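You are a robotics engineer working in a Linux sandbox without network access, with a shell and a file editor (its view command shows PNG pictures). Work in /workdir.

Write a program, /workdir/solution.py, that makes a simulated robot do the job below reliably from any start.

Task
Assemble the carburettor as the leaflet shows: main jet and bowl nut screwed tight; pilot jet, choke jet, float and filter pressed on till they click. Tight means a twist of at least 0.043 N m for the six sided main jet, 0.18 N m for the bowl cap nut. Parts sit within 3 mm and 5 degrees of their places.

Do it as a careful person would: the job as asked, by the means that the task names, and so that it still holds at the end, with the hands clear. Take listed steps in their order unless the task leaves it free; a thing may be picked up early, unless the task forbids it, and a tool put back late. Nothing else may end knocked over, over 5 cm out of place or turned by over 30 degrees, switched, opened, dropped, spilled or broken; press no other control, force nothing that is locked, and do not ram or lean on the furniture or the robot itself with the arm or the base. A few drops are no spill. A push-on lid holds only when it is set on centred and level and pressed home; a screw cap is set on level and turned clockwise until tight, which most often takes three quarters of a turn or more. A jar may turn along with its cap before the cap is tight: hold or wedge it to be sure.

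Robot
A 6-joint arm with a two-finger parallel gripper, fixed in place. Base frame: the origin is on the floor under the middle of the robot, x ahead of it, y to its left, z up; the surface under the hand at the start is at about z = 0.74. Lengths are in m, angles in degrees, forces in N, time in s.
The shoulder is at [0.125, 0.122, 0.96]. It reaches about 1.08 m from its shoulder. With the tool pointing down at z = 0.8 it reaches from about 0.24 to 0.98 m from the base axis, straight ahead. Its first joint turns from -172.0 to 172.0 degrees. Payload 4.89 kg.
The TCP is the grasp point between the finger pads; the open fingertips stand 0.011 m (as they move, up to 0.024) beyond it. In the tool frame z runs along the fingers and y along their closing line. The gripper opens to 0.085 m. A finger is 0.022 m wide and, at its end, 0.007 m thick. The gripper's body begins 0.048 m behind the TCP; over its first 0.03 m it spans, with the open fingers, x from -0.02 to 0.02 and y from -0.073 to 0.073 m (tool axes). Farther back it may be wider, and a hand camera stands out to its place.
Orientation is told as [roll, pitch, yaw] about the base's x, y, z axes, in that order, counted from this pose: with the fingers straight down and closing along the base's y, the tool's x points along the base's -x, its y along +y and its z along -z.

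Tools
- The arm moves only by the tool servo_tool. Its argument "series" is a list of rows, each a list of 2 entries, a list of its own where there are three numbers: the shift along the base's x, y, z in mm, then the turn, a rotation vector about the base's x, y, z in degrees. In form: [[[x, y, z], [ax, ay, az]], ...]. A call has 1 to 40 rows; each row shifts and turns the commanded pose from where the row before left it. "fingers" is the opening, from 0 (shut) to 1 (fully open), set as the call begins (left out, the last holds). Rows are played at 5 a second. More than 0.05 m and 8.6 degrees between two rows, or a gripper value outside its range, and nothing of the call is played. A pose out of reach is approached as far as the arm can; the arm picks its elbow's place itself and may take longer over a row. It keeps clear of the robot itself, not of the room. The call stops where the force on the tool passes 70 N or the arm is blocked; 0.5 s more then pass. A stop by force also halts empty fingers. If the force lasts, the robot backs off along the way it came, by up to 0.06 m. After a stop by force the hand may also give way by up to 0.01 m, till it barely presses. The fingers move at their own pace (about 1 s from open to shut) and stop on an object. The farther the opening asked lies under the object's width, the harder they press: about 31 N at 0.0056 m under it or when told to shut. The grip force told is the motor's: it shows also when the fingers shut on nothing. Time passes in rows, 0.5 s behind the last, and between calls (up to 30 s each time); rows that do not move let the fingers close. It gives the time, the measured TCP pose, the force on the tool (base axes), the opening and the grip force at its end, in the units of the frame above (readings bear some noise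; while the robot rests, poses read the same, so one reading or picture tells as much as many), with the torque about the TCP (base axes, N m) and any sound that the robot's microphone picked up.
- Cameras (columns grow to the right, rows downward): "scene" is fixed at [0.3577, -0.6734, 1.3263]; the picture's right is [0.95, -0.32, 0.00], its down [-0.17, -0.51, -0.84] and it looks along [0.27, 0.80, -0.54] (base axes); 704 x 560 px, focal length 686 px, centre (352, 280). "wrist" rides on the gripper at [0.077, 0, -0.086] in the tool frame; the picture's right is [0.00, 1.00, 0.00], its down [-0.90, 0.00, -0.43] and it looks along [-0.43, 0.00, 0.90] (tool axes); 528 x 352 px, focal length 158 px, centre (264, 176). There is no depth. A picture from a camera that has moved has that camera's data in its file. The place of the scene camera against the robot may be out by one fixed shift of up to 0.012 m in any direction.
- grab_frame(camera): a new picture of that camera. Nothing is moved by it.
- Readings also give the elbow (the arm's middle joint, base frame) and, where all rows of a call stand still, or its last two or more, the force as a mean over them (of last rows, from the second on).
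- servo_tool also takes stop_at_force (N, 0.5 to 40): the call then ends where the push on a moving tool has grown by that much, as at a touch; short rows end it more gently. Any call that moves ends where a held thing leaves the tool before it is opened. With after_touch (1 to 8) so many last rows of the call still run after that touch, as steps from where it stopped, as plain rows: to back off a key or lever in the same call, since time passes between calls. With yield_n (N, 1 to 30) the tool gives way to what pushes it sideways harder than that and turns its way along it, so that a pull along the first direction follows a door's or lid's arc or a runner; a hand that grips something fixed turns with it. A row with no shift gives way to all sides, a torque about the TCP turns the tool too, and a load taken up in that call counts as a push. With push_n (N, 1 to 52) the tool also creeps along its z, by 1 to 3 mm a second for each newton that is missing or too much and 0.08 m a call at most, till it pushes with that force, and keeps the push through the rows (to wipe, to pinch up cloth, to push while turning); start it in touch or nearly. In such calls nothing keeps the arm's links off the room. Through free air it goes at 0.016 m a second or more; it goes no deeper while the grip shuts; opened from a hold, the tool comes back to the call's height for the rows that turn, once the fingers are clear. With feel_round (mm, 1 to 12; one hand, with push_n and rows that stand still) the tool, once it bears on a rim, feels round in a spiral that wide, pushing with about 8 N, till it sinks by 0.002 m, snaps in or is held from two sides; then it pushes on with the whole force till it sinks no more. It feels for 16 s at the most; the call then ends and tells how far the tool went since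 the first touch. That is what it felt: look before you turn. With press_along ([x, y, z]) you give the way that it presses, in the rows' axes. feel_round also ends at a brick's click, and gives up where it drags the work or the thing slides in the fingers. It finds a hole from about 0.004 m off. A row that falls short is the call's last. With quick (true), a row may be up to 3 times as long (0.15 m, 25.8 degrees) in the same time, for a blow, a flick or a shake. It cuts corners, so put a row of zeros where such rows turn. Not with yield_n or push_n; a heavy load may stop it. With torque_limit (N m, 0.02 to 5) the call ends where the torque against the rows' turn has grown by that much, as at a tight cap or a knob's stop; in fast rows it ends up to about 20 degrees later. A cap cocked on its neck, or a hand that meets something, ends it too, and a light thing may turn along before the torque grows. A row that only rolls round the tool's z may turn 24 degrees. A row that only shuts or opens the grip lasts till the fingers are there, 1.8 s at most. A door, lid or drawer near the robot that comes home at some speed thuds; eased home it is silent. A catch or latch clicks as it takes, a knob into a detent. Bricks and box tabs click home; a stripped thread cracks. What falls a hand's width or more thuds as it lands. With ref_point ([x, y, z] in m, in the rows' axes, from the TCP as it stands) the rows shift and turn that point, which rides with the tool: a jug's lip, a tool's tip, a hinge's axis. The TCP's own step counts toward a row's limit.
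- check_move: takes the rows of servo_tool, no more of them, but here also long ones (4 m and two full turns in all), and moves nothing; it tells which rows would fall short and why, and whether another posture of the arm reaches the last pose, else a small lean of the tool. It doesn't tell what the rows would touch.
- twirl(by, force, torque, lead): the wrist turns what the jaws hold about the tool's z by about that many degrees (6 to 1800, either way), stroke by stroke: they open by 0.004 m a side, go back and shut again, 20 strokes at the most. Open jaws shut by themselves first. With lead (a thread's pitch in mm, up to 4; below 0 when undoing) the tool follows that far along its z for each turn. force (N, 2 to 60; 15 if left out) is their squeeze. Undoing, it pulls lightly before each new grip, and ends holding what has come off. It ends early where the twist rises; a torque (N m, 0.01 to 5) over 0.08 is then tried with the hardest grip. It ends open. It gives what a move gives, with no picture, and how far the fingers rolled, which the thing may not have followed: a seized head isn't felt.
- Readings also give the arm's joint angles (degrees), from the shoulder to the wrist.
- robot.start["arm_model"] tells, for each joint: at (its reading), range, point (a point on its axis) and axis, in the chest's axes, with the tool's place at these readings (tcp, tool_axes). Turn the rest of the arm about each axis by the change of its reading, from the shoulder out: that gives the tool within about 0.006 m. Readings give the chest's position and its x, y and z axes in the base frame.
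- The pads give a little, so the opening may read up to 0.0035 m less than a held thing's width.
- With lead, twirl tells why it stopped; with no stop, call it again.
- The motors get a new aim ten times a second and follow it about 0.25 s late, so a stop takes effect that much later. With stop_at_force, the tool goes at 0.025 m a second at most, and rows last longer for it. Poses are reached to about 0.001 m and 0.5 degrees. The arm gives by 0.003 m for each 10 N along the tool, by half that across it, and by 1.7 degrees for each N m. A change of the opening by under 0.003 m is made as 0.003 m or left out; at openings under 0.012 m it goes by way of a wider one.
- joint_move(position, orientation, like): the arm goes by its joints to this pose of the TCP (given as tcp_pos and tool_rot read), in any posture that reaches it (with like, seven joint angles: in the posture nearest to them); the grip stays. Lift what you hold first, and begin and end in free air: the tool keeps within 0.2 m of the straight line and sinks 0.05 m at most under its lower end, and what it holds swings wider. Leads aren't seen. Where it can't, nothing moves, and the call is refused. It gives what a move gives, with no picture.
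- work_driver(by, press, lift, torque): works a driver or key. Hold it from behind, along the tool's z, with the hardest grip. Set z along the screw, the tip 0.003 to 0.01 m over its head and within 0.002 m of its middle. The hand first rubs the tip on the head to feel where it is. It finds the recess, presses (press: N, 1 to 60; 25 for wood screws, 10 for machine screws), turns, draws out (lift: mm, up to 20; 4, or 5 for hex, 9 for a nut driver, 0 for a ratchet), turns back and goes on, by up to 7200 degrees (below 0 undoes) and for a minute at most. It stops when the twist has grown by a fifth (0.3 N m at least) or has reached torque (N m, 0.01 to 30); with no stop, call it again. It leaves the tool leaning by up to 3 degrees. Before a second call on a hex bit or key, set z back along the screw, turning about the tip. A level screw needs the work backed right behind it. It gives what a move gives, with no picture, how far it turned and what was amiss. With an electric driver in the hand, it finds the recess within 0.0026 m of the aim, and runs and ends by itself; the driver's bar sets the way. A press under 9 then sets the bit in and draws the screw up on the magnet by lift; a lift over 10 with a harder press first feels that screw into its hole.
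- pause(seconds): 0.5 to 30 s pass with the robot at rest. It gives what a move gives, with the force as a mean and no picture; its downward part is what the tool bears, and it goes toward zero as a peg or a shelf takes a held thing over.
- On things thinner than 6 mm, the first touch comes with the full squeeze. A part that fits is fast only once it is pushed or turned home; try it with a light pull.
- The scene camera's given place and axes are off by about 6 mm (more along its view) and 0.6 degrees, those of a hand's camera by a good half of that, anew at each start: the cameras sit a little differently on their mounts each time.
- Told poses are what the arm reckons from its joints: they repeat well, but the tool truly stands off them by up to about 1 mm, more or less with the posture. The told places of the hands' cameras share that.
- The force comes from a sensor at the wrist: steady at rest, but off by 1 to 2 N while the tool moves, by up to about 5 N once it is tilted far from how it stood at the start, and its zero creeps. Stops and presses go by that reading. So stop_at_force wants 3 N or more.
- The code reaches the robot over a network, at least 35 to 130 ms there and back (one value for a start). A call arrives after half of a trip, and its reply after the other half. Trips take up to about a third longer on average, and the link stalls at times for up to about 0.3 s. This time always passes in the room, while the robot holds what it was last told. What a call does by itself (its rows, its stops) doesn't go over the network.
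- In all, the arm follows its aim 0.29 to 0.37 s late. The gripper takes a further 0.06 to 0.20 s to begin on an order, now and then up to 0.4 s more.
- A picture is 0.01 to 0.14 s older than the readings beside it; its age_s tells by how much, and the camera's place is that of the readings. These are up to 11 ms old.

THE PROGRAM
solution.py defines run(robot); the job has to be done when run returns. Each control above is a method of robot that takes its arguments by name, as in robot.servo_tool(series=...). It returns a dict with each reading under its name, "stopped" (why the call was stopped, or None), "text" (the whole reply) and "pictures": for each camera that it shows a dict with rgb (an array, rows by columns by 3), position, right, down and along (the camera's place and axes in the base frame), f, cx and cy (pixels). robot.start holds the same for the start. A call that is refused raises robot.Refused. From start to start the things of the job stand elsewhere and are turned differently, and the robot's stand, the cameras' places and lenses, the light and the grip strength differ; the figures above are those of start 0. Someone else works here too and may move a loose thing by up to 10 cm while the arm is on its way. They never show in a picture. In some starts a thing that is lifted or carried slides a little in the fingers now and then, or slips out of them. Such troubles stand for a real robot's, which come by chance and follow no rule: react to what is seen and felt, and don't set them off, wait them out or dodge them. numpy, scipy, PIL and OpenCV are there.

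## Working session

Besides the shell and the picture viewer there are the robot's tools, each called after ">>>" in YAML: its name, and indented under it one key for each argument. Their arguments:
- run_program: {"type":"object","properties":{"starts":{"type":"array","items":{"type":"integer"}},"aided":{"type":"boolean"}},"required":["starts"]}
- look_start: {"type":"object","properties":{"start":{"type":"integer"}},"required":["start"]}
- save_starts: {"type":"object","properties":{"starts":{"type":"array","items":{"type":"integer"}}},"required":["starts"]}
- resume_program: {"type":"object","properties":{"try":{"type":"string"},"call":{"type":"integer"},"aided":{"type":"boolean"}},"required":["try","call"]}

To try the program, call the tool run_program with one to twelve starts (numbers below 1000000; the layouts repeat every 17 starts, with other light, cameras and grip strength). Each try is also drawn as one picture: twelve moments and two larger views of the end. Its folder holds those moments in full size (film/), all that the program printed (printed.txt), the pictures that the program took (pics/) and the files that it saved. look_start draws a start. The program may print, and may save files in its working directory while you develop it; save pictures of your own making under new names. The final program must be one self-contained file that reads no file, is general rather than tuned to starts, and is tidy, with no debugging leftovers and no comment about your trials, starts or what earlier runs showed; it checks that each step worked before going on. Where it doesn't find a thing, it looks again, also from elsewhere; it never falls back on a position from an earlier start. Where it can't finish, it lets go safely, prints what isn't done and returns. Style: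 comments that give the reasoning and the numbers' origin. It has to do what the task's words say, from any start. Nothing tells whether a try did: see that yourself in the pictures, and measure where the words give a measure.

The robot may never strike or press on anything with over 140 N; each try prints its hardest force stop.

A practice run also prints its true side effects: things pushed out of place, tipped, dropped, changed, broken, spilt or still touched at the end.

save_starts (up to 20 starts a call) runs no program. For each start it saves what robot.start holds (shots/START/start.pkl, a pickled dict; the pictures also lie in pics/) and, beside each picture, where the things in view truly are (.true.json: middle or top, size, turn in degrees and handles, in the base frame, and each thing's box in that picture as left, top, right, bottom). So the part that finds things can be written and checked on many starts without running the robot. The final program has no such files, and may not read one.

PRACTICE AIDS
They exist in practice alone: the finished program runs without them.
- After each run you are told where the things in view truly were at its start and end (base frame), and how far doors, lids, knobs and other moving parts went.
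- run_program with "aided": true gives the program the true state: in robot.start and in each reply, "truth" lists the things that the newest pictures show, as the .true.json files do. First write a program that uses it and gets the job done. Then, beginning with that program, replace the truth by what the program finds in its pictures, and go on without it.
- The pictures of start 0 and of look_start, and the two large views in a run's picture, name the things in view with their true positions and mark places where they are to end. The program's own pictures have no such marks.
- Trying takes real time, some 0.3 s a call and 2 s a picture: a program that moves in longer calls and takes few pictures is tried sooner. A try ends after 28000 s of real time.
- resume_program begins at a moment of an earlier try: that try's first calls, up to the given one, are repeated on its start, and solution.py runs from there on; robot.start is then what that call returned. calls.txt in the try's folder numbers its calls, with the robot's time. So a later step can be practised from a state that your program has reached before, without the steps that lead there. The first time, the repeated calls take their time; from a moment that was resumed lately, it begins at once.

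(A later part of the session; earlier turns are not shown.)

View /workdir/v/sc0.png

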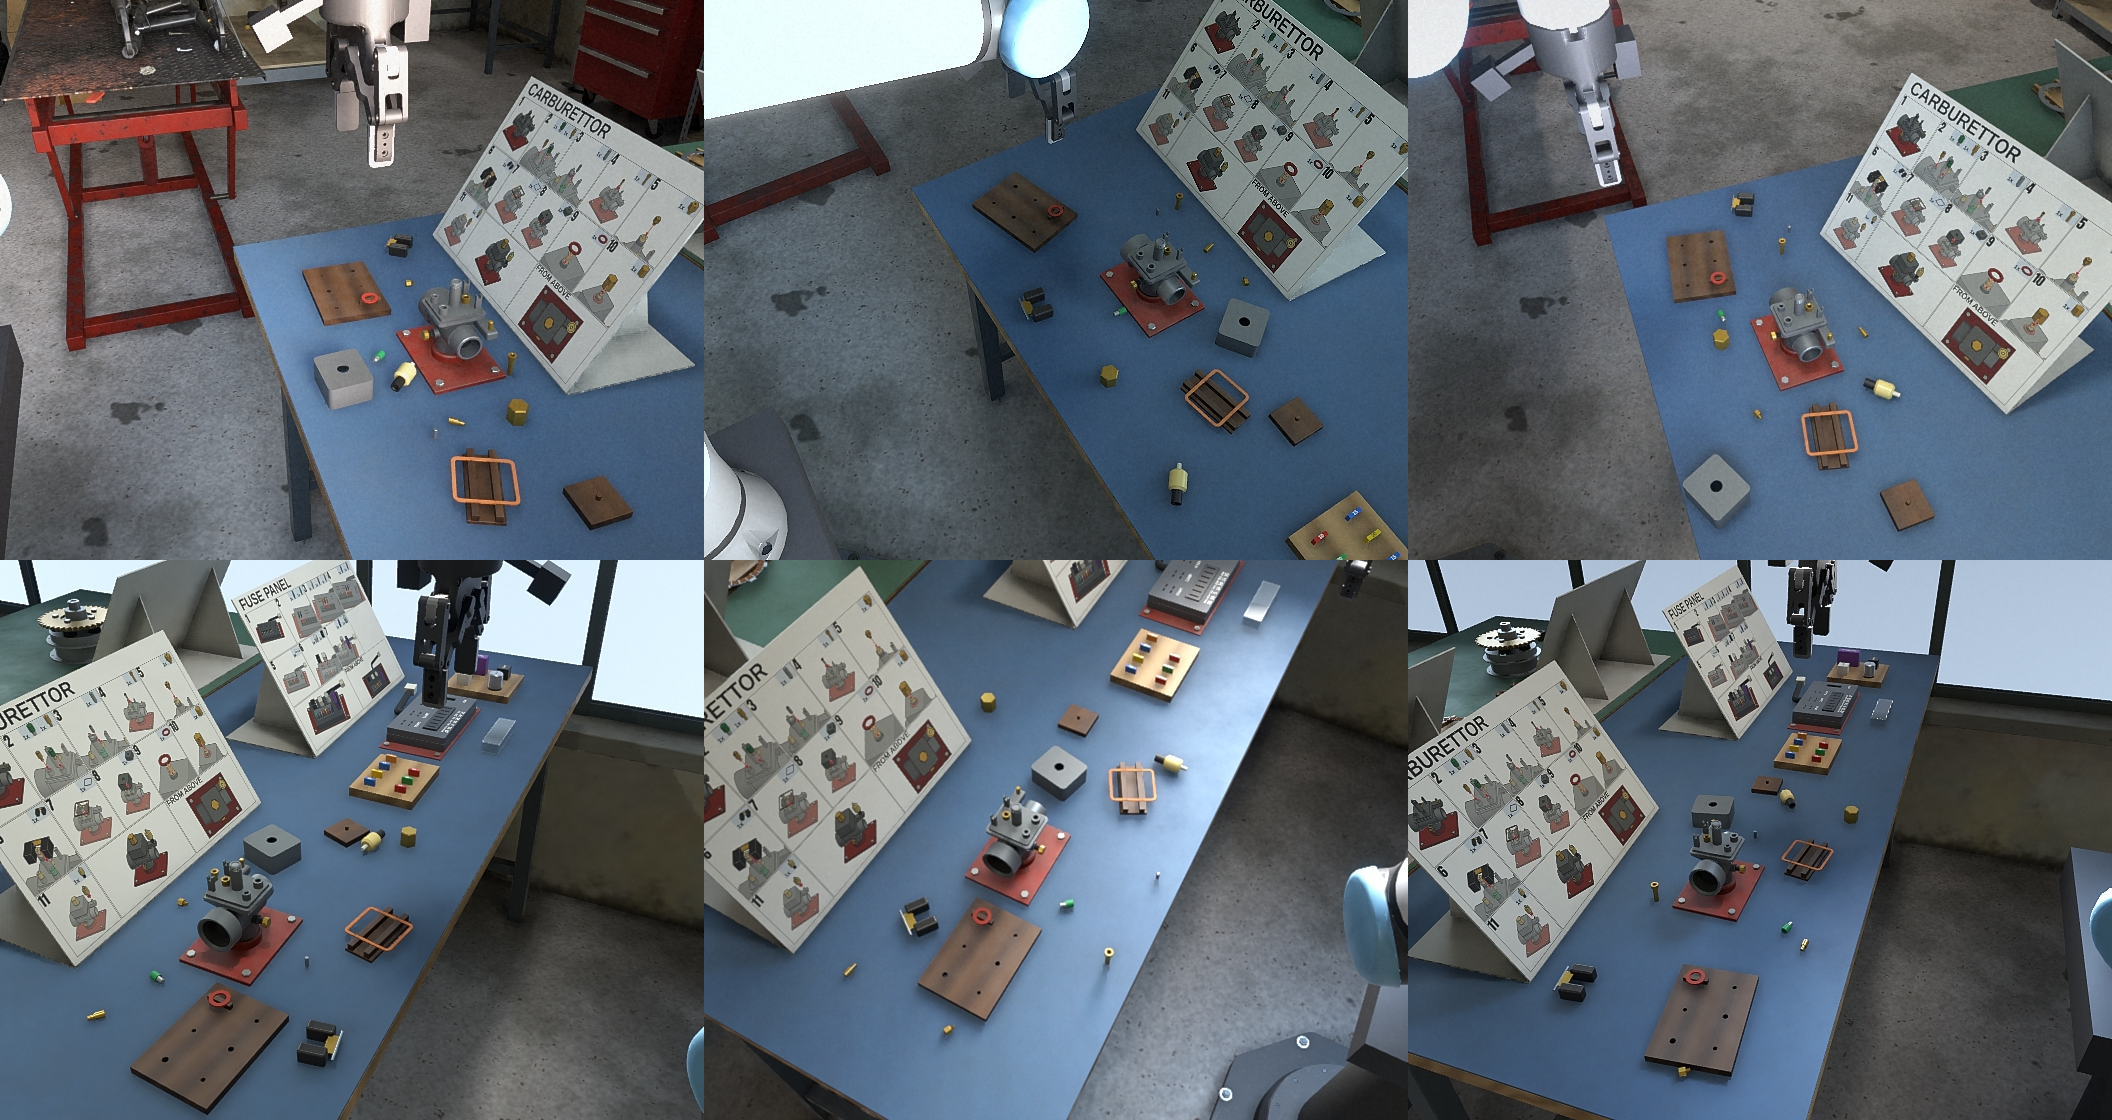

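View /workdir/v/leaf0.png

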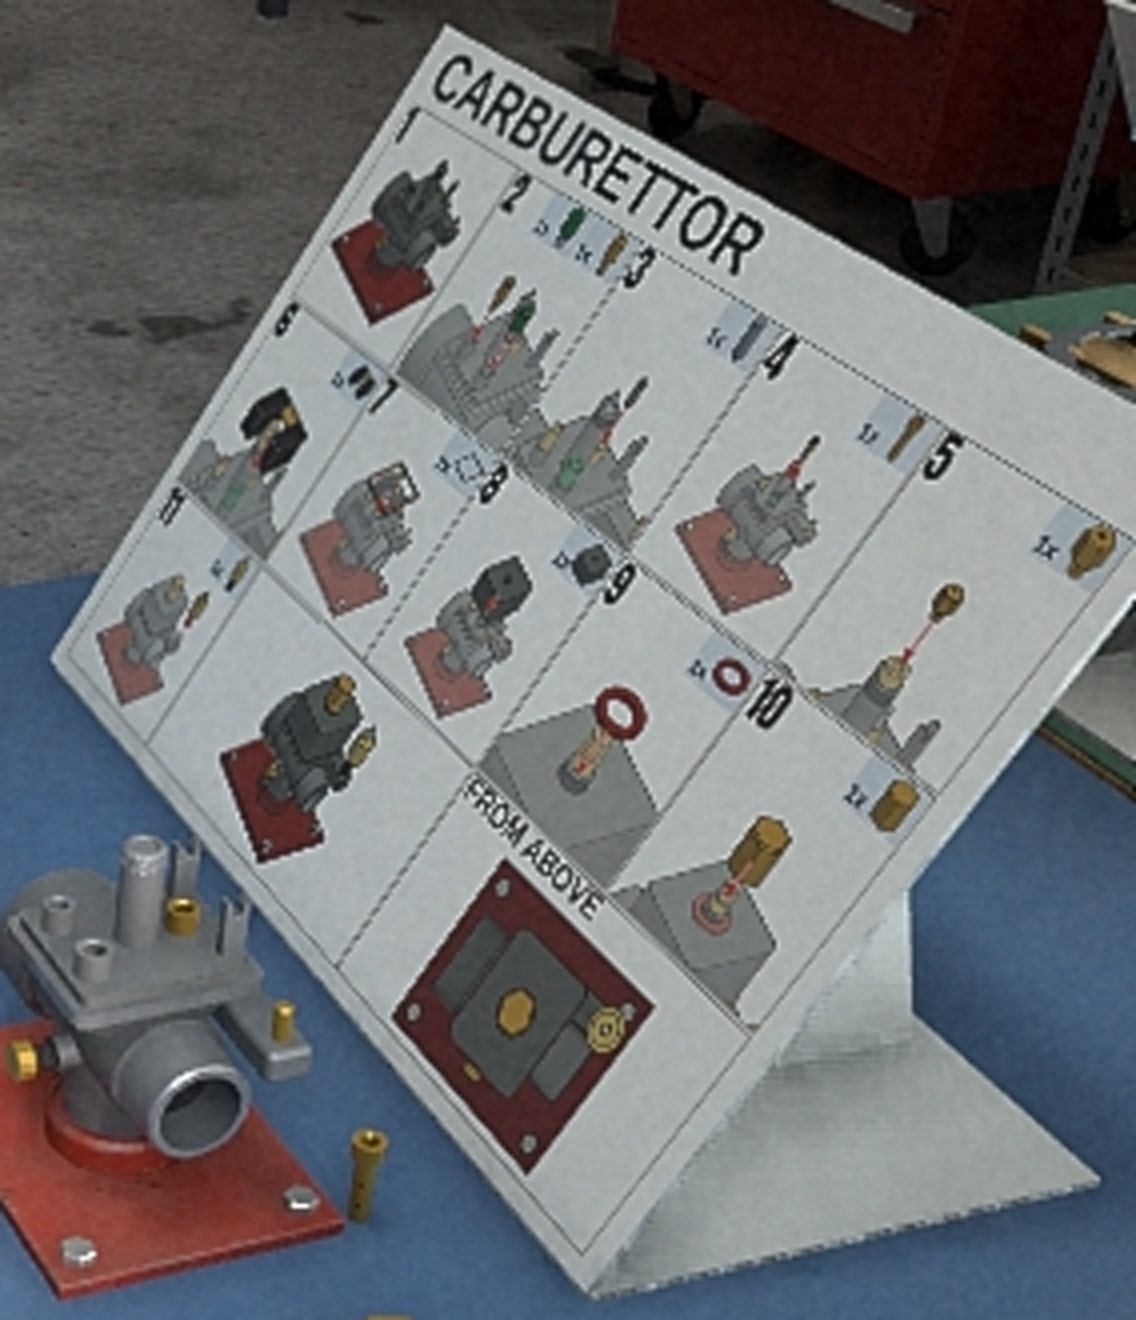

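View /workdir/v/sc1.png

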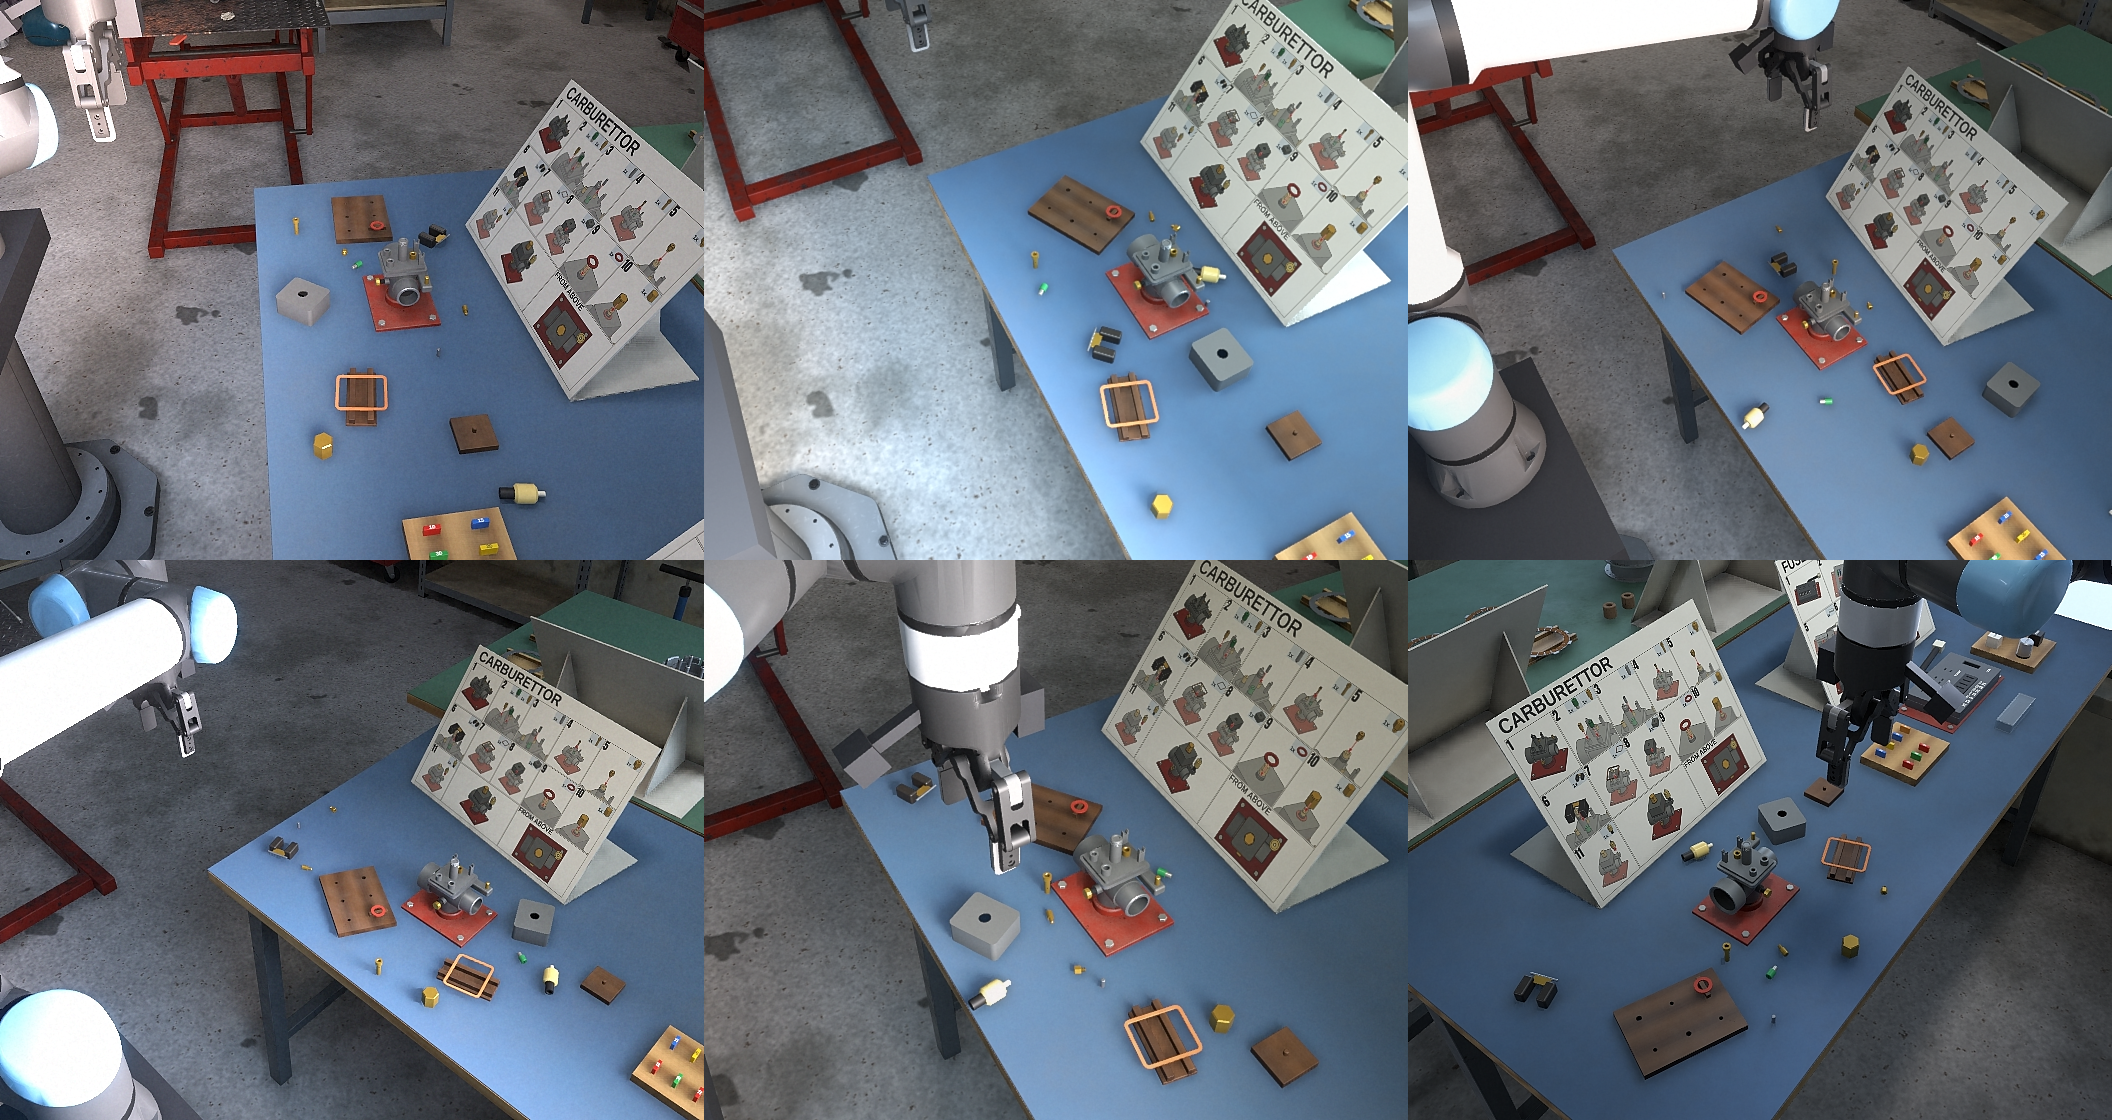

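View /workdir/v/sc2.png

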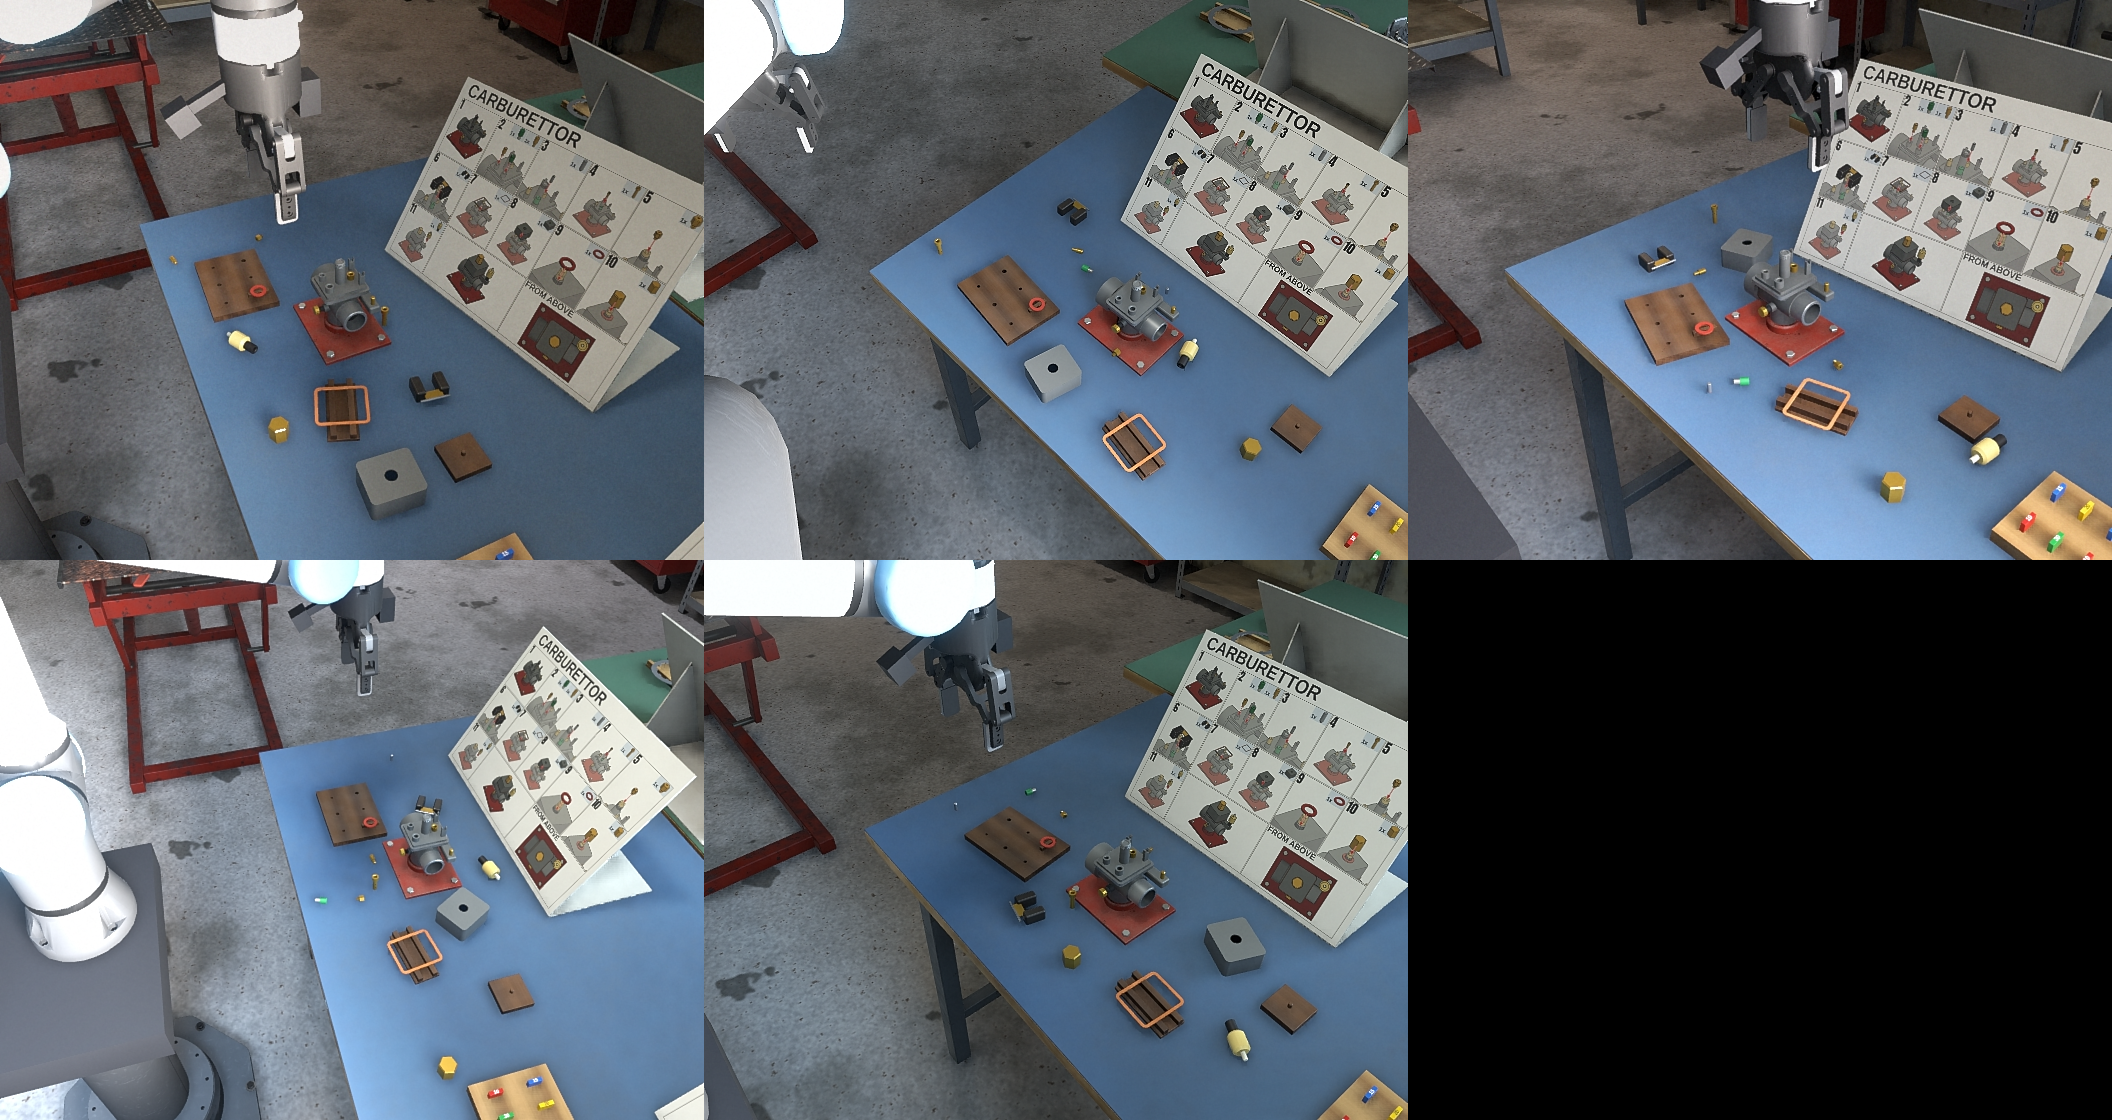

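```bash
cd /workdir; python3 -c "
import json,pickle
T={}
for i in range(17):
    d=pickle.load(open(f'shots/{i}/start.pkl','rb'))
    th={}
    for c in ['scene','wrist']:
        for t in json.load(open(f'shots/{i}/pics/000_{c}.true.json'))['things']: th[t['name']]=t
    T[i]=th
    p=d['pictures']
    print(i,d['tcp_pos'],d['tool_rot'],d['chest position'],d['arm_model']['point'][1],'scene',p['scene']['position'],p['scene']['f'],p['wrist']['f'],p['wrist']['rgb'].shape, len(th))
names=sorted({n for i in T for n in T[i]})
for n in names:
    print(n)
    for i in T:
        if n in T[i]:
            t=T[i][n]; print('  ',i,t['centre'],t['size'],t['yaw'],t['tilt'],end=';')
    print()
"
```

```text
0 [0.5497, -0.1091, 1.0924] [0.0, 0.0, 0.1] [0.0, 0.0001, 0.96] [0.1249, 0.1218, 0.0] scene [ 0.3577 -0.6734  1.3263] 686.2 158.4 (352, 528, 3) 14
1 [0.5765, 0.1781, 1.0561] [0.0, 0.0, 0.0] [-0.0, 0.0002, 0.9599] [0.0484, 0.1375, 0.0] scene [ 0.2677 -0.3999  1.6163] 720.7 158.4 (352, 528, 3) 13
2 [0.5426, 0.1415, 1.1033] [0.0, 0.0, -0.1] [0.0001, 0.0001, 0.9602] [0.0578, 0.138, 0.0] scene [ 0.5241 -0.4299  1.5189] 612.4 158.4 (352, 528, 3) 11
3 [0.4822, -0.121, 1.0933] [0.0, 0.0, 0.1] [0.0001, 0.0001, 0.9599] [0.1367, 0.1147, 0.0] scene [0.2776 0.5315 1.3599] 751.9 158.4 (352, 528, 3) 14
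4 [0.3774, -0.2986, 1.0766] [0.0, -0.1, 0.0] [0.0002, -0.0002, 0.9599] [0.181, 0.0664, 0.0] scene [0.3456 0.5345 1.6027] 727.2 158.4 (352, 528, 3) 15
5 [0.5437, -0.1364, 1.0988] [0.0, 0.0, 0.1] [0.0002, -0.0001, 0.9601] [0.1316, 0.118, 0.0] scene [0.341  0.63   1.3494] 619.4 158.4 (352, 528, 3) 12
6 [0.3988, -0.1994, 1.1112] [-0.1, 0.1, 0.0] [0.0001, -0.0002, 0.9599] [0.1662, 0.0882, 0.0] scene [ 0.5579 -0.8965  1.4163] 652.6 158.4 (352, 528, 3) 11
7 [0.5257, 0.1949, 1.0893] [0.0, 0.0, 0.0] [-0.0001, 0.0001, 0.9599] [0.0424, 0.1369, 0.0] scene [ 0.3657 -0.5562  1.5741] 686.9 158.4 (352, 528, 3) 11
8 [0.6266, 0.1077, 1.0931] [0.1, 0.0, 0.0] [-0.0, 0.0001, 0.96] [0.0666, 0.1378, 0.0] scene [ 0.1401 -0.5507  1.6079] 637.1 158.4 (352, 528, 3) 12
9 [0.4216, 0.2853, 1.0835] [0.0, 0.0, 0.0] [-0.0, -0.0001, 0.9602] [0.0098, 0.1286, 0.0] scene [-0.0601 -0.5346  1.7042] 769.3 158.4 (352, 528, 3) 10
10 [0.4465, -0.1737, 1.0524] [-0.1, -0.2, 0.0] [0.0001, 0.0, 0.9601] [0.1536, 0.1014, 0.0] scene [ 0.2758 -0.5878  1.4866] 769.3 158.4 (352, 528, 3) 13
11 [0.609, -0.0096, 1.0633] [0.0, 0.1, 0.0] [0.0, 0.0001, 0.96] [0.0961, 0.1332, 0.0] scene [0.3153 0.5601 1.5595] 731.2 158.4 (352, 528, 3) 14
12 [0.4969, -0.2006, 1.0335] [0.0, -0.1, 0.0] [0.0, -0.0, 0.9599] [0.1503, 0.1043, 0.0] scene [ 0.326  -0.7794  1.4131] 663.0 158.4 (352, 528, 3) 15
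13 [0.5577, 0.057, 1.0997] [0.0, -0.1, 0.0] [0.0, -0.0001, 0.96] [0.0816, 0.1363, 0.0] scene [-0.0209 -0.2709  1.5956] 664.9 158.4 (352, 528, 3) 11
14 [0.5473, -0.1475, 1.0429] [0.0, 0.0, 0.0] [0.0, 0.0, 0.96] [0.1334, 0.1169, 0.0] scene [ 0.0468 -0.6767  1.3797] 763.3 158.4 (352, 528, 3) 16
15 [0.5299, 0.1803, 1.0299] [0.0, 0.1, 0.0] [-0.0, 0.0, 0.9599] [0.0467, 0.1374, 0.0] scene [ 0.2904 -0.6122  1.5383] 605.7 158.4 (352, 528, 3) 13
16 [0.5514, 0.085, 1.045] [0.0, 0.0, 0.0] [-0.0, 0.0002, 0.9601] [0.0739, 0.1373, 0.0] scene [ 0.2087 -0.4973  1.4801] 677.8 158.4 (352, 528, 3) 11
bowl cap nut
   0 [0.725, -0.173, 0.751] [0.025, 0.022, 0.023] -139.0 0;   1 [0.564, -0.031, 0.751] [0.025, 0.022, 0.023] 45.0 0;   2 [0.646, 0.102, 0.751] [0.025, 0.022, 0.023] 28.0 0;   3 [0.595, -0.33, 0.751] [0.025, 0.022, 0.023] 46.0 0;   4 [0.834, -0.171, 0.751] [0.025, 0.022, 0.023] 145.0 0;   5 [0.5, -0.279, 0.751] [0.025, 0.022, 0.023] 23.0 0;   6 [0.6, -0.405, 0.751] [0.025, 0.022, 0.023] -43.0 0;   7 [0.59, -0.365, 0.751] [0.025, 0.022, 0.023] -26.0 0;   8 [0.579, -0.306, 0.751] [0.025, 0.022, 0.023] 130.0 0;   9 [0.535, -0.135, 0.751] [0.025, 0.022, 0.023] -116.0 0;   10 [0.659, -0.293, 0.751] [0.025, 0.022, 0.023] 81.0 0;   11 [0.583, -0.003, 0.751] [0.025, 0.022, 0.023] -116.0 0;   12 [0.454, -0.287, 0.751] [0.025, 0.022, 0.023] 54.0 0;   13 [0.341, -0.531, 0.751] [0.025, 0.022, 0.023] -49.0 0;   14 [0.496, -0.37, 0.751] [0.025, 0.022, 0.023] 83.0 0;   15 [0.51, -0.339, 0.751] [0.025, 0.022, 0.023] -72.0 0;   16 [0.575, -0.08, 0.751] [0.025, 0.022, 0.023] 65.0 0;
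bowl gasket
   0 [0.638, -0.254, 0.755] [0.06, 0.068, 0.002] -113.0 0;   1 [0.668, -0.132, 0.755] [0.06, 0.068, 0.002] -79.0 0;   2 [0.736, -0.092, 0.755] [0.06, 0.068, 0.002] -104.0 0;   3 [0.55, -0.119, 0.755] [0.06, 0.068, 0.002] -101.0 0;   4 [0.557, -0.122, 0.755] [0.06, 0.068, 0.002] -62.0 0;   5 [0.541, -0.14, 0.755] [0.06, 0.068, 0.002] -99.0 0;   6 [0.659, -0.329, 0.755] [0.06, 0.068, 0.002] -99.0 0;   7 [0.621, -0.232, 0.755] [0.06, 0.068, 0.002] -109.0 0;   8 [0.647, -0.185, 0.755] [0.06, 0.068, 0.002] -100.0 0;   9 [0.606, -0.153, 0.755] [0.06, 0.068, 0.002] -76.0 0;   10 [0.59, -0.279, 0.755] [0.06, 0.068, 0.002] -101.0 0;   11 [0.678, -0.147, 0.755] [0.06, 0.068, 0.002] -70.0 0;   12 [0.538, -0.287, 0.755] [0.06, 0.068, 0.002] -111.0 0;   13 [0.349, -0.375, 0.755] [0.06, 0.068, 0.002] -145.0 0;   14 [0.52, -0.233, 0.755] [0.06, 0.068, 0.002] -69.0 0;   15 [0.527, -0.16, 0.755] [0.06, 0.068, 0.002] -83.0 0;   16 [0.608, -0.194, 0.755] [0.06, 0.068, 0.002] -94.0 0;
carburettor leaflet
   1 [0.968, 0.147, 0.873] [0.42, 0.193, 0.265] -92.0 0;   8 [0.88, 0.016, 0.873] [0.42, 0.193, 0.265] -99.0 0;   12 [0.875, -0.194, 0.873] [0.42, 0.193, 0.265] -78.0 0;   14 [0.855, -0.163, 0.873] [0.42, 0.193, 0.265] -81.0 0;   15 [0.852, 0.061, 0.873] [0.42, 0.193, 0.265] -89.0 0;
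choke jet
   0 [0.608, -0.018, 0.745] [0.01, 0.01, 0.019] -142.0 90;   1 [0.637, 0.052, 0.745] [0.01, 0.01, 0.019] 177.0 90;   2 [0.662, 0.147, 0.745] [0.01, 0.01, 0.019] -87.0 90;   3 [0.753, 0.062, 0.745] [0.01, 0.01, 0.019] 164.0 90;   4 [0.555, 0.1, 0.745] [0.01, 0.01, 0.019] 41.0 90;   5 [0.527, 0.017, 0.745] [0.01, 0.01, 0.019] -107.0 90;   6 [0.695, -0.045, 0.745] [0.01, 0.01, 0.019] -145.0 90;   7 [0.601, -0.012, 0.745] [0.01, 0.01, 0.019] -141.0 90;   8 [0.522, -0.158, 0.745] [0.01, 0.01, 0.019] 151.0 90;   9 [0.699, -0.188, 0.745] [0.01, 0.01, 0.019] 61.0 90;   10 [0.737, -0.084, 0.745] [0.01, 0.01, 0.019] -61.0 90;   11 [0.646, 0.091, 0.745] [0.01, 0.01, 0.019] -87.0 90;   13 [0.652, -0.318, 0.745] [0.01, 0.01, 0.019] -122.0 90;   14 [0.485, -0.138, 0.745] [0.01, 0.01, 0.019] 142.0 90;   15 [0.414, -0.022, 0.745] [0.01, 0.01, 0.019] 158.0 90;   16 [0.75, 0.244, 0.745] [0.01, 0.01, 0.019] -8.0 90;
drilled float bowl
   0 [0.547, -0.055, 0.756] [0.058, 0.066, 0.031] 2.0 0;   1 [0.767, -0.065, 0.756] [0.058, 0.066, 0.031] -55.0 0;   2 [0.572, -0.117, 0.756] [0.058, 0.066, 0.031] -155.0 0;   3 [0.758, -0.212, 0.756] [0.058, 0.066, 0.031] -109.0 0;   4 [0.664, -0.09, 0.756] [0.058, 0.066, 0.031] 77.0 0;   5 [0.73, -0.211, 0.756] [0.058, 0.066, 0.031] 101.0 0;   6 [0.598, -0.136, 0.756] [0.058, 0.066, 0.031] -129.0 0;   7 [0.764, -0.23, 0.756] [0.058, 0.066, 0.031] 2.0 0;   8 [0.773, -0.302, 0.756] [0.058, 0.066, 0.031] 99.0 0;   9 [0.765, -0.163, 0.756] [0.058, 0.066, 0.031] 115.0 0;   10 [0.495, -0.051, 0.756] [0.058, 0.066, 0.031] 28.0 0;   11 [0.8, -0.148, 0.756] [0.058, 0.066, 0.031] 60.0 0;   12 [0.543, -0.413, 0.756] [0.058, 0.066, 0.031] 85.0 0;   13 [0.452, -0.264, 0.756] [0.058, 0.066, 0.031] 30.0 0;   14 [0.668, 0.067, 0.756] [0.058, 0.066, 0.031] -66.0 0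;   15 [0.623, -0.116, 0.756] [0.058, 0.066, 0.031] -62.0 0;   16 [0.755, -0.205, 0.756] [0.058, 0.066, 0.031] 157.0 0;
emulsion tube
   0 [0.758, -0.099, 0.756] [0.011, 0.011, 0.032] -44.0 0;   1 [0.833, 0.175, 0.756] [0.011, 0.011, 0.032] 50.0 0;   2 [0.799, 0.244, 0.756] [0.011, 0.011, 0.032] 70.0 0;   3 [0.789, -0.114, 0.756] [0.011, 0.011, 0.032] -12.0 0;   4 [0.471, 0.149, 0.756] [0.011, 0.011, 0.032] -100.0 0;   5 [0.729, 0.017, 0.756] [0.011, 0.011, 0.032] 70.0 0;   6 [0.603, 0.069, 0.756] [0.011, 0.011, 0.032] -5.0 0;   7 [0.612, 0.033, 0.756] [0.011, 0.011, 0.032] -22.0 0;   8 [0.702, 0.057, 0.756] [0.011, 0.011, 0.032] -37.0 0;   9 [0.52, -0.043, 0.756] [0.011, 0.011, 0.032] 52.0 0;   10 [0.592, -0.031, 0.756] [0.011, 0.011, 0.032] 61.0 0;   11 [0.708, 0.11, 0.756] [0.011, 0.011, 0.032] -74.0 0;   12 [0.658, -0.165, 0.756] [0.011, 0.011, 0.032] 153.0 0;   13 [0.688, -0.072, 0.756] [0.011, 0.011, 0.032] -28.0 0;   14 [0.699, 0.185, 0.756] [0.011, 0.011, 0.032] -124.0 0;   15 [0.508, -0.019, 0.756] [0.011, 0.011, 0.032] 170.0 0;   16 [0.638, -0.005, 0.756] [0.011, 0.011, 0.032] -116.0 0;
fibre washer
   0 [0.637, 0.098, 0.758] [0.024, 0.024, 0.002] -92.0 0;   1 [0.653, 0.259, 0.758] [0.024, 0.024, 0.002] -73.0 0;   2 [0.677, 0.214, 0.758] [0.024, 0.024, 0.002] -99.0 0;   3 [0.66, 0.069, 0.758] [0.024, 0.024, 0.002] -95.0 0;   4 [0.642, 0.173, 0.758] [0.024, 0.024, 0.002] -91.0 0;   5 [0.608, 0.151, 0.758] [0.024, 0.024, 0.002] -84.0 0;   6 [0.746, 0.048, 0.758] [0.024, 0.024, 0.002] -93.0 0;   7 [0.764, 0.066, 0.758] [0.024, 0.024, 0.002] -64.0 0;   8 [0.547, 0.071, 0.758] [0.024, 0.024, 0.002] -75.0 0;   9 [0.606, 0.037, 0.758] [0.024, 0.024, 0.002] -121.0 0;   10 [0.702, 0.069, 0.758] [0.024, 0.024, 0.002] -56.0 0;   11 [0.7, 0.169, 0.758] [0.024, 0.024, 0.002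] -114.0 0;   12 [0.51, -0.037, 0.758] [0.024, 0.024, 0.002] -92.0 0;   13 [0.572, -0.238, 0.758] [0.024, 0.024, 0.002] -142.0 0;   14 [0.505, -0.04, 0.758] [0.024, 0.024, 0.002] -106.0 0;   15 [0.54, 0.116, 0.758] [0.024, 0.024, 0.002] -90.0 0;   16 [0.685, 0.112, 0.758] [0.024, 0.024, 0.002] -83.0 0;
fifteen amp fuse
   4 [0.657, -0.34, 0.759] [0.005, 0.019, 0.019] -90.0 0;   12 [0.607, -0.54, 0.759] [0.005, 0.019, 0.019] -90.0 0;
float needle
   0 [0.62, -0.171, 0.748] [0.005, 0.005, 0.016] 69.0 0;   3 [0.606, -0.033, 0.748] [0.005, 0.005, 0.016] -65.0 0;   6 [0.78, -0.267, 0.748] [0.005, 0.005, 0.016] 25.0 0;   10 [0.574, -0.187, 0.748] [0.005, 0.005, 0.016] -95.0 0;   11 [0.601, 0.151, 0.748] [0.005, 0.005, 0.016] 121.0 0;   14 [0.447, -0.125, 0.748] [0.005, 0.005, 0.016] 154.0 0;
fuel filter
   0 [0.623, -0.069, 0.751] [0.022, 0.022, 0.052] -137.0 90;   1 [0.555, -0.2, 0.751] [0.022, 0.022, 0.052] -131.0 90;   2 [0.834, -0.054, 0.751] [0.022, 0.022, 0.052] 135.0 90;   3 [0.639, -0.298, 0.751] [0.022, 0.022, 0.052] 171.0 90;   4 [0.523, -0.191, 0.751] [0.022, 0.022, 0.052] 0.0 90;   5 [0.621, -0.299, 0.751] [0.022, 0.022, 0.052] 125.0 90;   6 [0.82, -0.504, 0.751] [0.022, 0.022, 0.052] 171.0 90;   7 [0.832, -0.1, 0.751] [0.022, 0.022, 0.052] 141.0 90;   8 [0.413, -0.123, 0.751] [0.022, 0.022, 0.052] 15.0 90;   9 [0.69, -0.247, 0.751] [0.022, 0.022, 0.052] -152.0 90;   10 [0.457, -0.136, 0.751] [0.022, 0.022, 0.052] -173.0 90;   11 [0.866, -0.018, 0.751] [0.022, 0.022, 0.052] 71.0 90;   12 [0.456, -0.123, 0.751] [0.022, 0.022, 0.052] -61.0 90;   13 [0.491, -0.464, 0.751] [0.022, 0.022, 0.052] 150.0 90;   14 [0.611, -0.404, 0.751] [0.022, 0.022, 0.052] -4.0 90;   15 [0.706, -0.037, 0.751] [0.022, 0.022, 0.052] 102.0 90;   16 [0.651, -0.301, 0.751] [0.022, 0.022, 0.052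] 62.0 90;
jet block
   0 [0.614, 0.144, 0.748] [0.14, 0.1, 0.017] -92.0 0;   1 [0.616, 0.295, 0.748] [0.14, 0.1, 0.017] -73.0 0;   2 [0.659, 0.262, 0.748] [0.14, 0.1, 0.017] -99.0 0;   3 [0.64, 0.116, 0.748] [0.14, 0.1, 0.017] -95.0 0;   7 [0.722, 0.095, 0.748] [0.14, 0.1, 0.017] -64.0 0;   8 [0.512, 0.108, 0.748] [0.14, 0.1, 0.017] -75.0 0;   9 [0.608, 0.088, 0.748] [0.14, 0.1, 0.017] -121.0 0;   11 [0.696, 0.22, 0.748] [0.14, 0.1, 0.017] -114.0 0;   12 [0.487, 0.009, 0.748] [0.14, 0.1, 0.017] -92.0 0;   13 [0.592, -0.191, 0.748] [0.14, 0.1, 0.017] -142.0 0;   14 [0.494, 0.011, 0.748] [0.14, 0.1, 0.017] -106.0 0;   15 [0.515, 0.161, 0.748] [0.14, 0.1, 0.017] -90.0 0;   16 [0.655, 0.154, 0.748] [0.14, 0.1, 0.017] -83.0 0;
peg block
   0 [0.74, -0.31, 0.748] [0.05, 0.05, 0.017] -90.0 0;   3 [0.687, -0.312, 0.748] [0.05, 0.05, 0.017] -110.0 0;   5 [0.673, -0.341, 0.748] [0.05, 0.05, 0.017] -86.0 0;   10 [0.69, -0.36, 0.748] [0.05, 0.05, 0.017] -90.0 0;   11 [0.79, -0.26, 0.748] [0.05, 0.05, 0.017] -90.0 0;   12 [0.64, -0.41, 0.748] [0.05, 0.05, 0.017] -90.0 0;   14 [0.64, -0.36, 0.748] [0.05, 0.05, 0.017] -90.0 0;
pilot jet
   0 [0.654, -0.159, 0.744] [0.008, 0.008, 0.019] -40.0 90;   1 [0.824, 0.081, 0.744] [0.008, 0.008, 0.019] 16.0 90;   2 [0.855, 0.047, 0.744] [0.008, 0.008, 0.019] 98.0 90;   3 [0.778, 0.138, 0.744] [0.008, 0.008, 0.019] 49.0 90;   4 [0.755, 0.311, 0.744] [0.008, 0.008, 0.019] -99.0 90;   5 [0.496, 0.044, 0.744] [0.008, 0.008, 0.019] 86.0 90;   6 [0.844, -0.181, 0.744] [0.008, 0.008, 0.019] -98.0 90;   7 [0.82, 0.041, 0.744] [0.008, 0.008, 0.019] 71.0 90;   8 [0.681, 0.211, 0.744] [0.008, 0.008, 0.019] 85.0 90;   9 [0.604, 0.208, 0.744] [0.008, 0.008, 0.019] -66.0 90;   10 [0.573, -0.071, 0.744] [0.008, 0.008, 0.019] -107.0 90;   11 [0.656, 0.053, 0.744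] [0.008, 0.008, 0.019] -21.0 90;   12 [0.412, 0.107, 0.744] [0.008, 0.008, 0.019] -79.0 90;   13 [0.693, -0.302, 0.744] [0.008, 0.008, 0.019] 70.0 90;   14 [0.59, 0.084, 0.744] [0.008, 0.008, 0.019] 173.0 90;   15 [0.523, 0.041, 0.744] [0.008, 0.008, 0.019] -90.0 90;
ribbed board
   0 [0.638, -0.254, 0.747] [0.09, 0.04, 0.014] -113.0 0;   1 [0.668, -0.132, 0.747] [0.09, 0.04, 0.014] -79.0 0;   3 [0.55, -0.119, 0.747] [0.09, 0.04, 0.014] -101.0 0;   4 [0.557, -0.122, 0.747] [0.09, 0.04, 0.014] -62.0 0;   5 [0.541, -0.14, 0.747] [0.09, 0.04, 0.014] -99.0 0;   10 [0.59, -0.279, 0.747] [0.09, 0.04, 0.014] -101.0 0;   11 [0.678, -0.147, 0.747] [0.09, 0.04, 0.014] -70.0 0;   12 [0.538, -0.287, 0.747] [0.09, 0.04, 0.014] -111.0 0;   14 [0.52, -0.233, 0.747] [0.09, 0.04, 0.014] -69.0 0;   15 [0.527, -0.16, 0.747] [0.09, 0.04, 0.014] -83.0 0;   16 [0.608, -0.194, 0.747] [0.09, 0.04, 0.014] -94.0 0;
six sided main jet
   0 [0.716, 0.134, 0.744] [0.009, 0.01, 0.013] -11.0 90;   1 [0.831, 0.002, 0.744] [0.009, 0.01, 0.013] 63.0 90;   2 [0.658, -0.031, 0.744] [0.009, 0.01, 0.013] -72.0 90;   3 [0.81, -0.067, 0.744] [0.009, 0.01, 0.013] 180.0 90;   4 [0.603, 0.319, 0.744] [0.009, 0.01, 0.013] -116.0 90;   5 [0.571, 0.269, 0.744] [0.009, 0.01, 0.013] -148.0 90;   6 [0.68, -0.006, 0.744] [0.009, 0.01, 0.013] -102.0 90;   7 [0.841, 0.004, 0.744] [0.009, 0.01, 0.013] 115.0 90;   8 [0.704, -0.042, 0.744] [0.009, 0.01, 0.013] 67.0 90;   10 [0.563, -0.156, 0.744] [0.009, 0.01, 0.013] -28.0 90;   11 [0.599, -0.127, 0.744] [0.009, 0.01, 0.013] -63.0 90;   12 [0.559, 0.111, 0.744] [0.009, 0.01, 0.013] 27.0 90;   13 [0.49, -0.357, 0.75] [0.009, 0.01, 0.013] 135.0 90;   14 [0.595, -0.194, 0.744] [0.009, 0.01, 0.013] 79.0 90;   15 [0.477, -0.035, 0.744] [0.009, 0.01, 0.013] 174.0 90;   16 [0.757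, 0.162, 0.744] [0.009, 0.01, 0.013] 79.0 90;
slotted block
   4 [0.63, -0.385, 0.748] [0.13, 0.11, 0.016] -90.0 0;
ten amp fuse
   4 [0.603, -0.4, 0.759] [0.005, 0.019, 0.019] -90.0 0;   12 [0.553, -0.54, 0.759] [0.005, 0.019, 0.019] -90.0 0;   14 [0.553, -0.49, 0.759] [0.005, 0.019, 0.019] -90.0 0;
thirty amp fuse
   4 [0.603, -0.37, 0.759] [0.005, 0.019, 0.019] -90.0 0;
twin float
   0 [0.74, 0.241, 0.749] [0.046, 0.04, 0.019] 53.0 0;   1 [0.537, 0.122, 0.749] [0.046, 0.04, 0.019] 82.0 0;   2 [0.772, 0.373, 0.749] [0.046, 0.04, 0.019] 65.0 0;   3 [0.533, 0.072, 0.749] [0.046, 0.04, 0.019] 100.0 0;   4 [0.717, 0.211, 0.749] [0.046, 0.04, 0.019] -35.0 0;   5 [0.753, 0.198, 0.749] [0.046, 0.04, 0.019] -84.0 0;   6 [0.841, 0.01, 0.749] [0.046, 0.04, 0.019] -139.0 0;   7 [0.637, -0.136, 0.749] [0.046, 0.04, 0.019] 45.0 0;   8 [0.627, 0.119, 0.749] [0.046, 0.04, 0.019] 88.0 0;   9 [0.604, 0.272, 0.749] [0.046, 0.04, 0.019] 106.0 0;   10 [0.525, 0.227, 0.749] [0.046, 0.04, 0.019] -156.0 0;   11 [0.872, 0.298, 0.749] [0.046, 0.04, 0.019] -161.0 0;   12 [0.655, -0.306, 0.749] [0.046, 0.04, 0.019] 172.0 0;   13 [0.778, -0.296, 0.749] [0.046, 0.04, 0.019] -136.0 0;   14 [0.558, 0.144, 0.749] [0.046, 0.04, 0.019] 175.0 0;   15 [0.659, 0.133, 0.749] [0.046, 0.04, 0.019] 148.0 0;   16 [0.581, 0.028, 0.749] [0.046, 0.04, 0.019] 76.0 0;
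```

```bash
cd /workdir; mkdir -p dev
cat > dev/base0.py <<'E'
import numpy as np, pickle, time, cv2
from scipy.spatial.transform import Rotation as Rot
R0 = np.diag([-1., 1., -1.])
def rz(a): return Rot.from_euler('z', a, degrees=True).as_matrix()
def ry(a): return Rot.from_euler('y', a, degrees=True).as_matrix()
def rx(a): return Rot.from_euler('x', a, degrees=True).as_matrix()
def pose(r):
    return np.array(r['tcp_pos'], float), Rot.from_euler('xyz', r['tool_rot'], degrees=True).as_matrix() @ R0
class A:
    def __init__(s, robot):
        s.r = robot; s.last = robot.start; s.shots = []
    def go(s, p, R, **k):
        p0, Ra = pose(s.last)
        d = (np.array(p) - p0) * 1000
        w = Rot.from_matrix(R @ Ra.T).as_rotvec(degrees=True)
        n = int(max(np.ceil(np.linalg.norm(d) / 45), np.ceil(np.linalg.norm(w) / 8), 1))
        s.last = s.r.servo_tool(series=[[list(d / n), list(w / n)]] * n + [[[0,0,0],[0,0,0]]], **k)
        return s.last
    def snap(s, cam='wrist'):
        r = s.r.grab_frame(camera=cam)
        s.shots.append(r)
        pickle.dump(s.shots, open('shots.pkl', 'wb'))
        return r
E
cat dev/base0.py > solution.py; cat >> solution.py <<'E'
def run(robot):
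    a = A(robot)
    print(robot.start.keys()); print(dir(robot))
    t=time.time()
    r = a.go([0.69, -0.02, 0.95], R0); print(r['text'], r.keys(), r['pictures'].keys(), time.time()-t)
    r = a.snap(); print(r['text'], r.keys(), time.time()-t)
    print({k:v for k,v in r['pictures']['wrist'].items() if k!='rgb'})
    for p, R in [([0.72, -0.02, 0.90], R0), ([0.69, -0.02, 0.88], R0), ([0.72,-0.02,0.95], ry(-25)@R0), ([0.78,-0.08,0.96], ry(-25)@R0),([0.78,0.06,0.96], ry(-25)@R0),
                 ([0.69,-0.02,0.93], R0), ([0.69,0.02,0.89], rz(90)@R0), ([0.69,-0.02,0.93], R0), ([0.69,-0.06,0.89], rz(-90)@R0),]:
        r = a.go(p, R); print(p, r['text'])
        a.snap()
    a.snap('scene')
    print(r.get('truth'))
E
```

```text
(no output)
```

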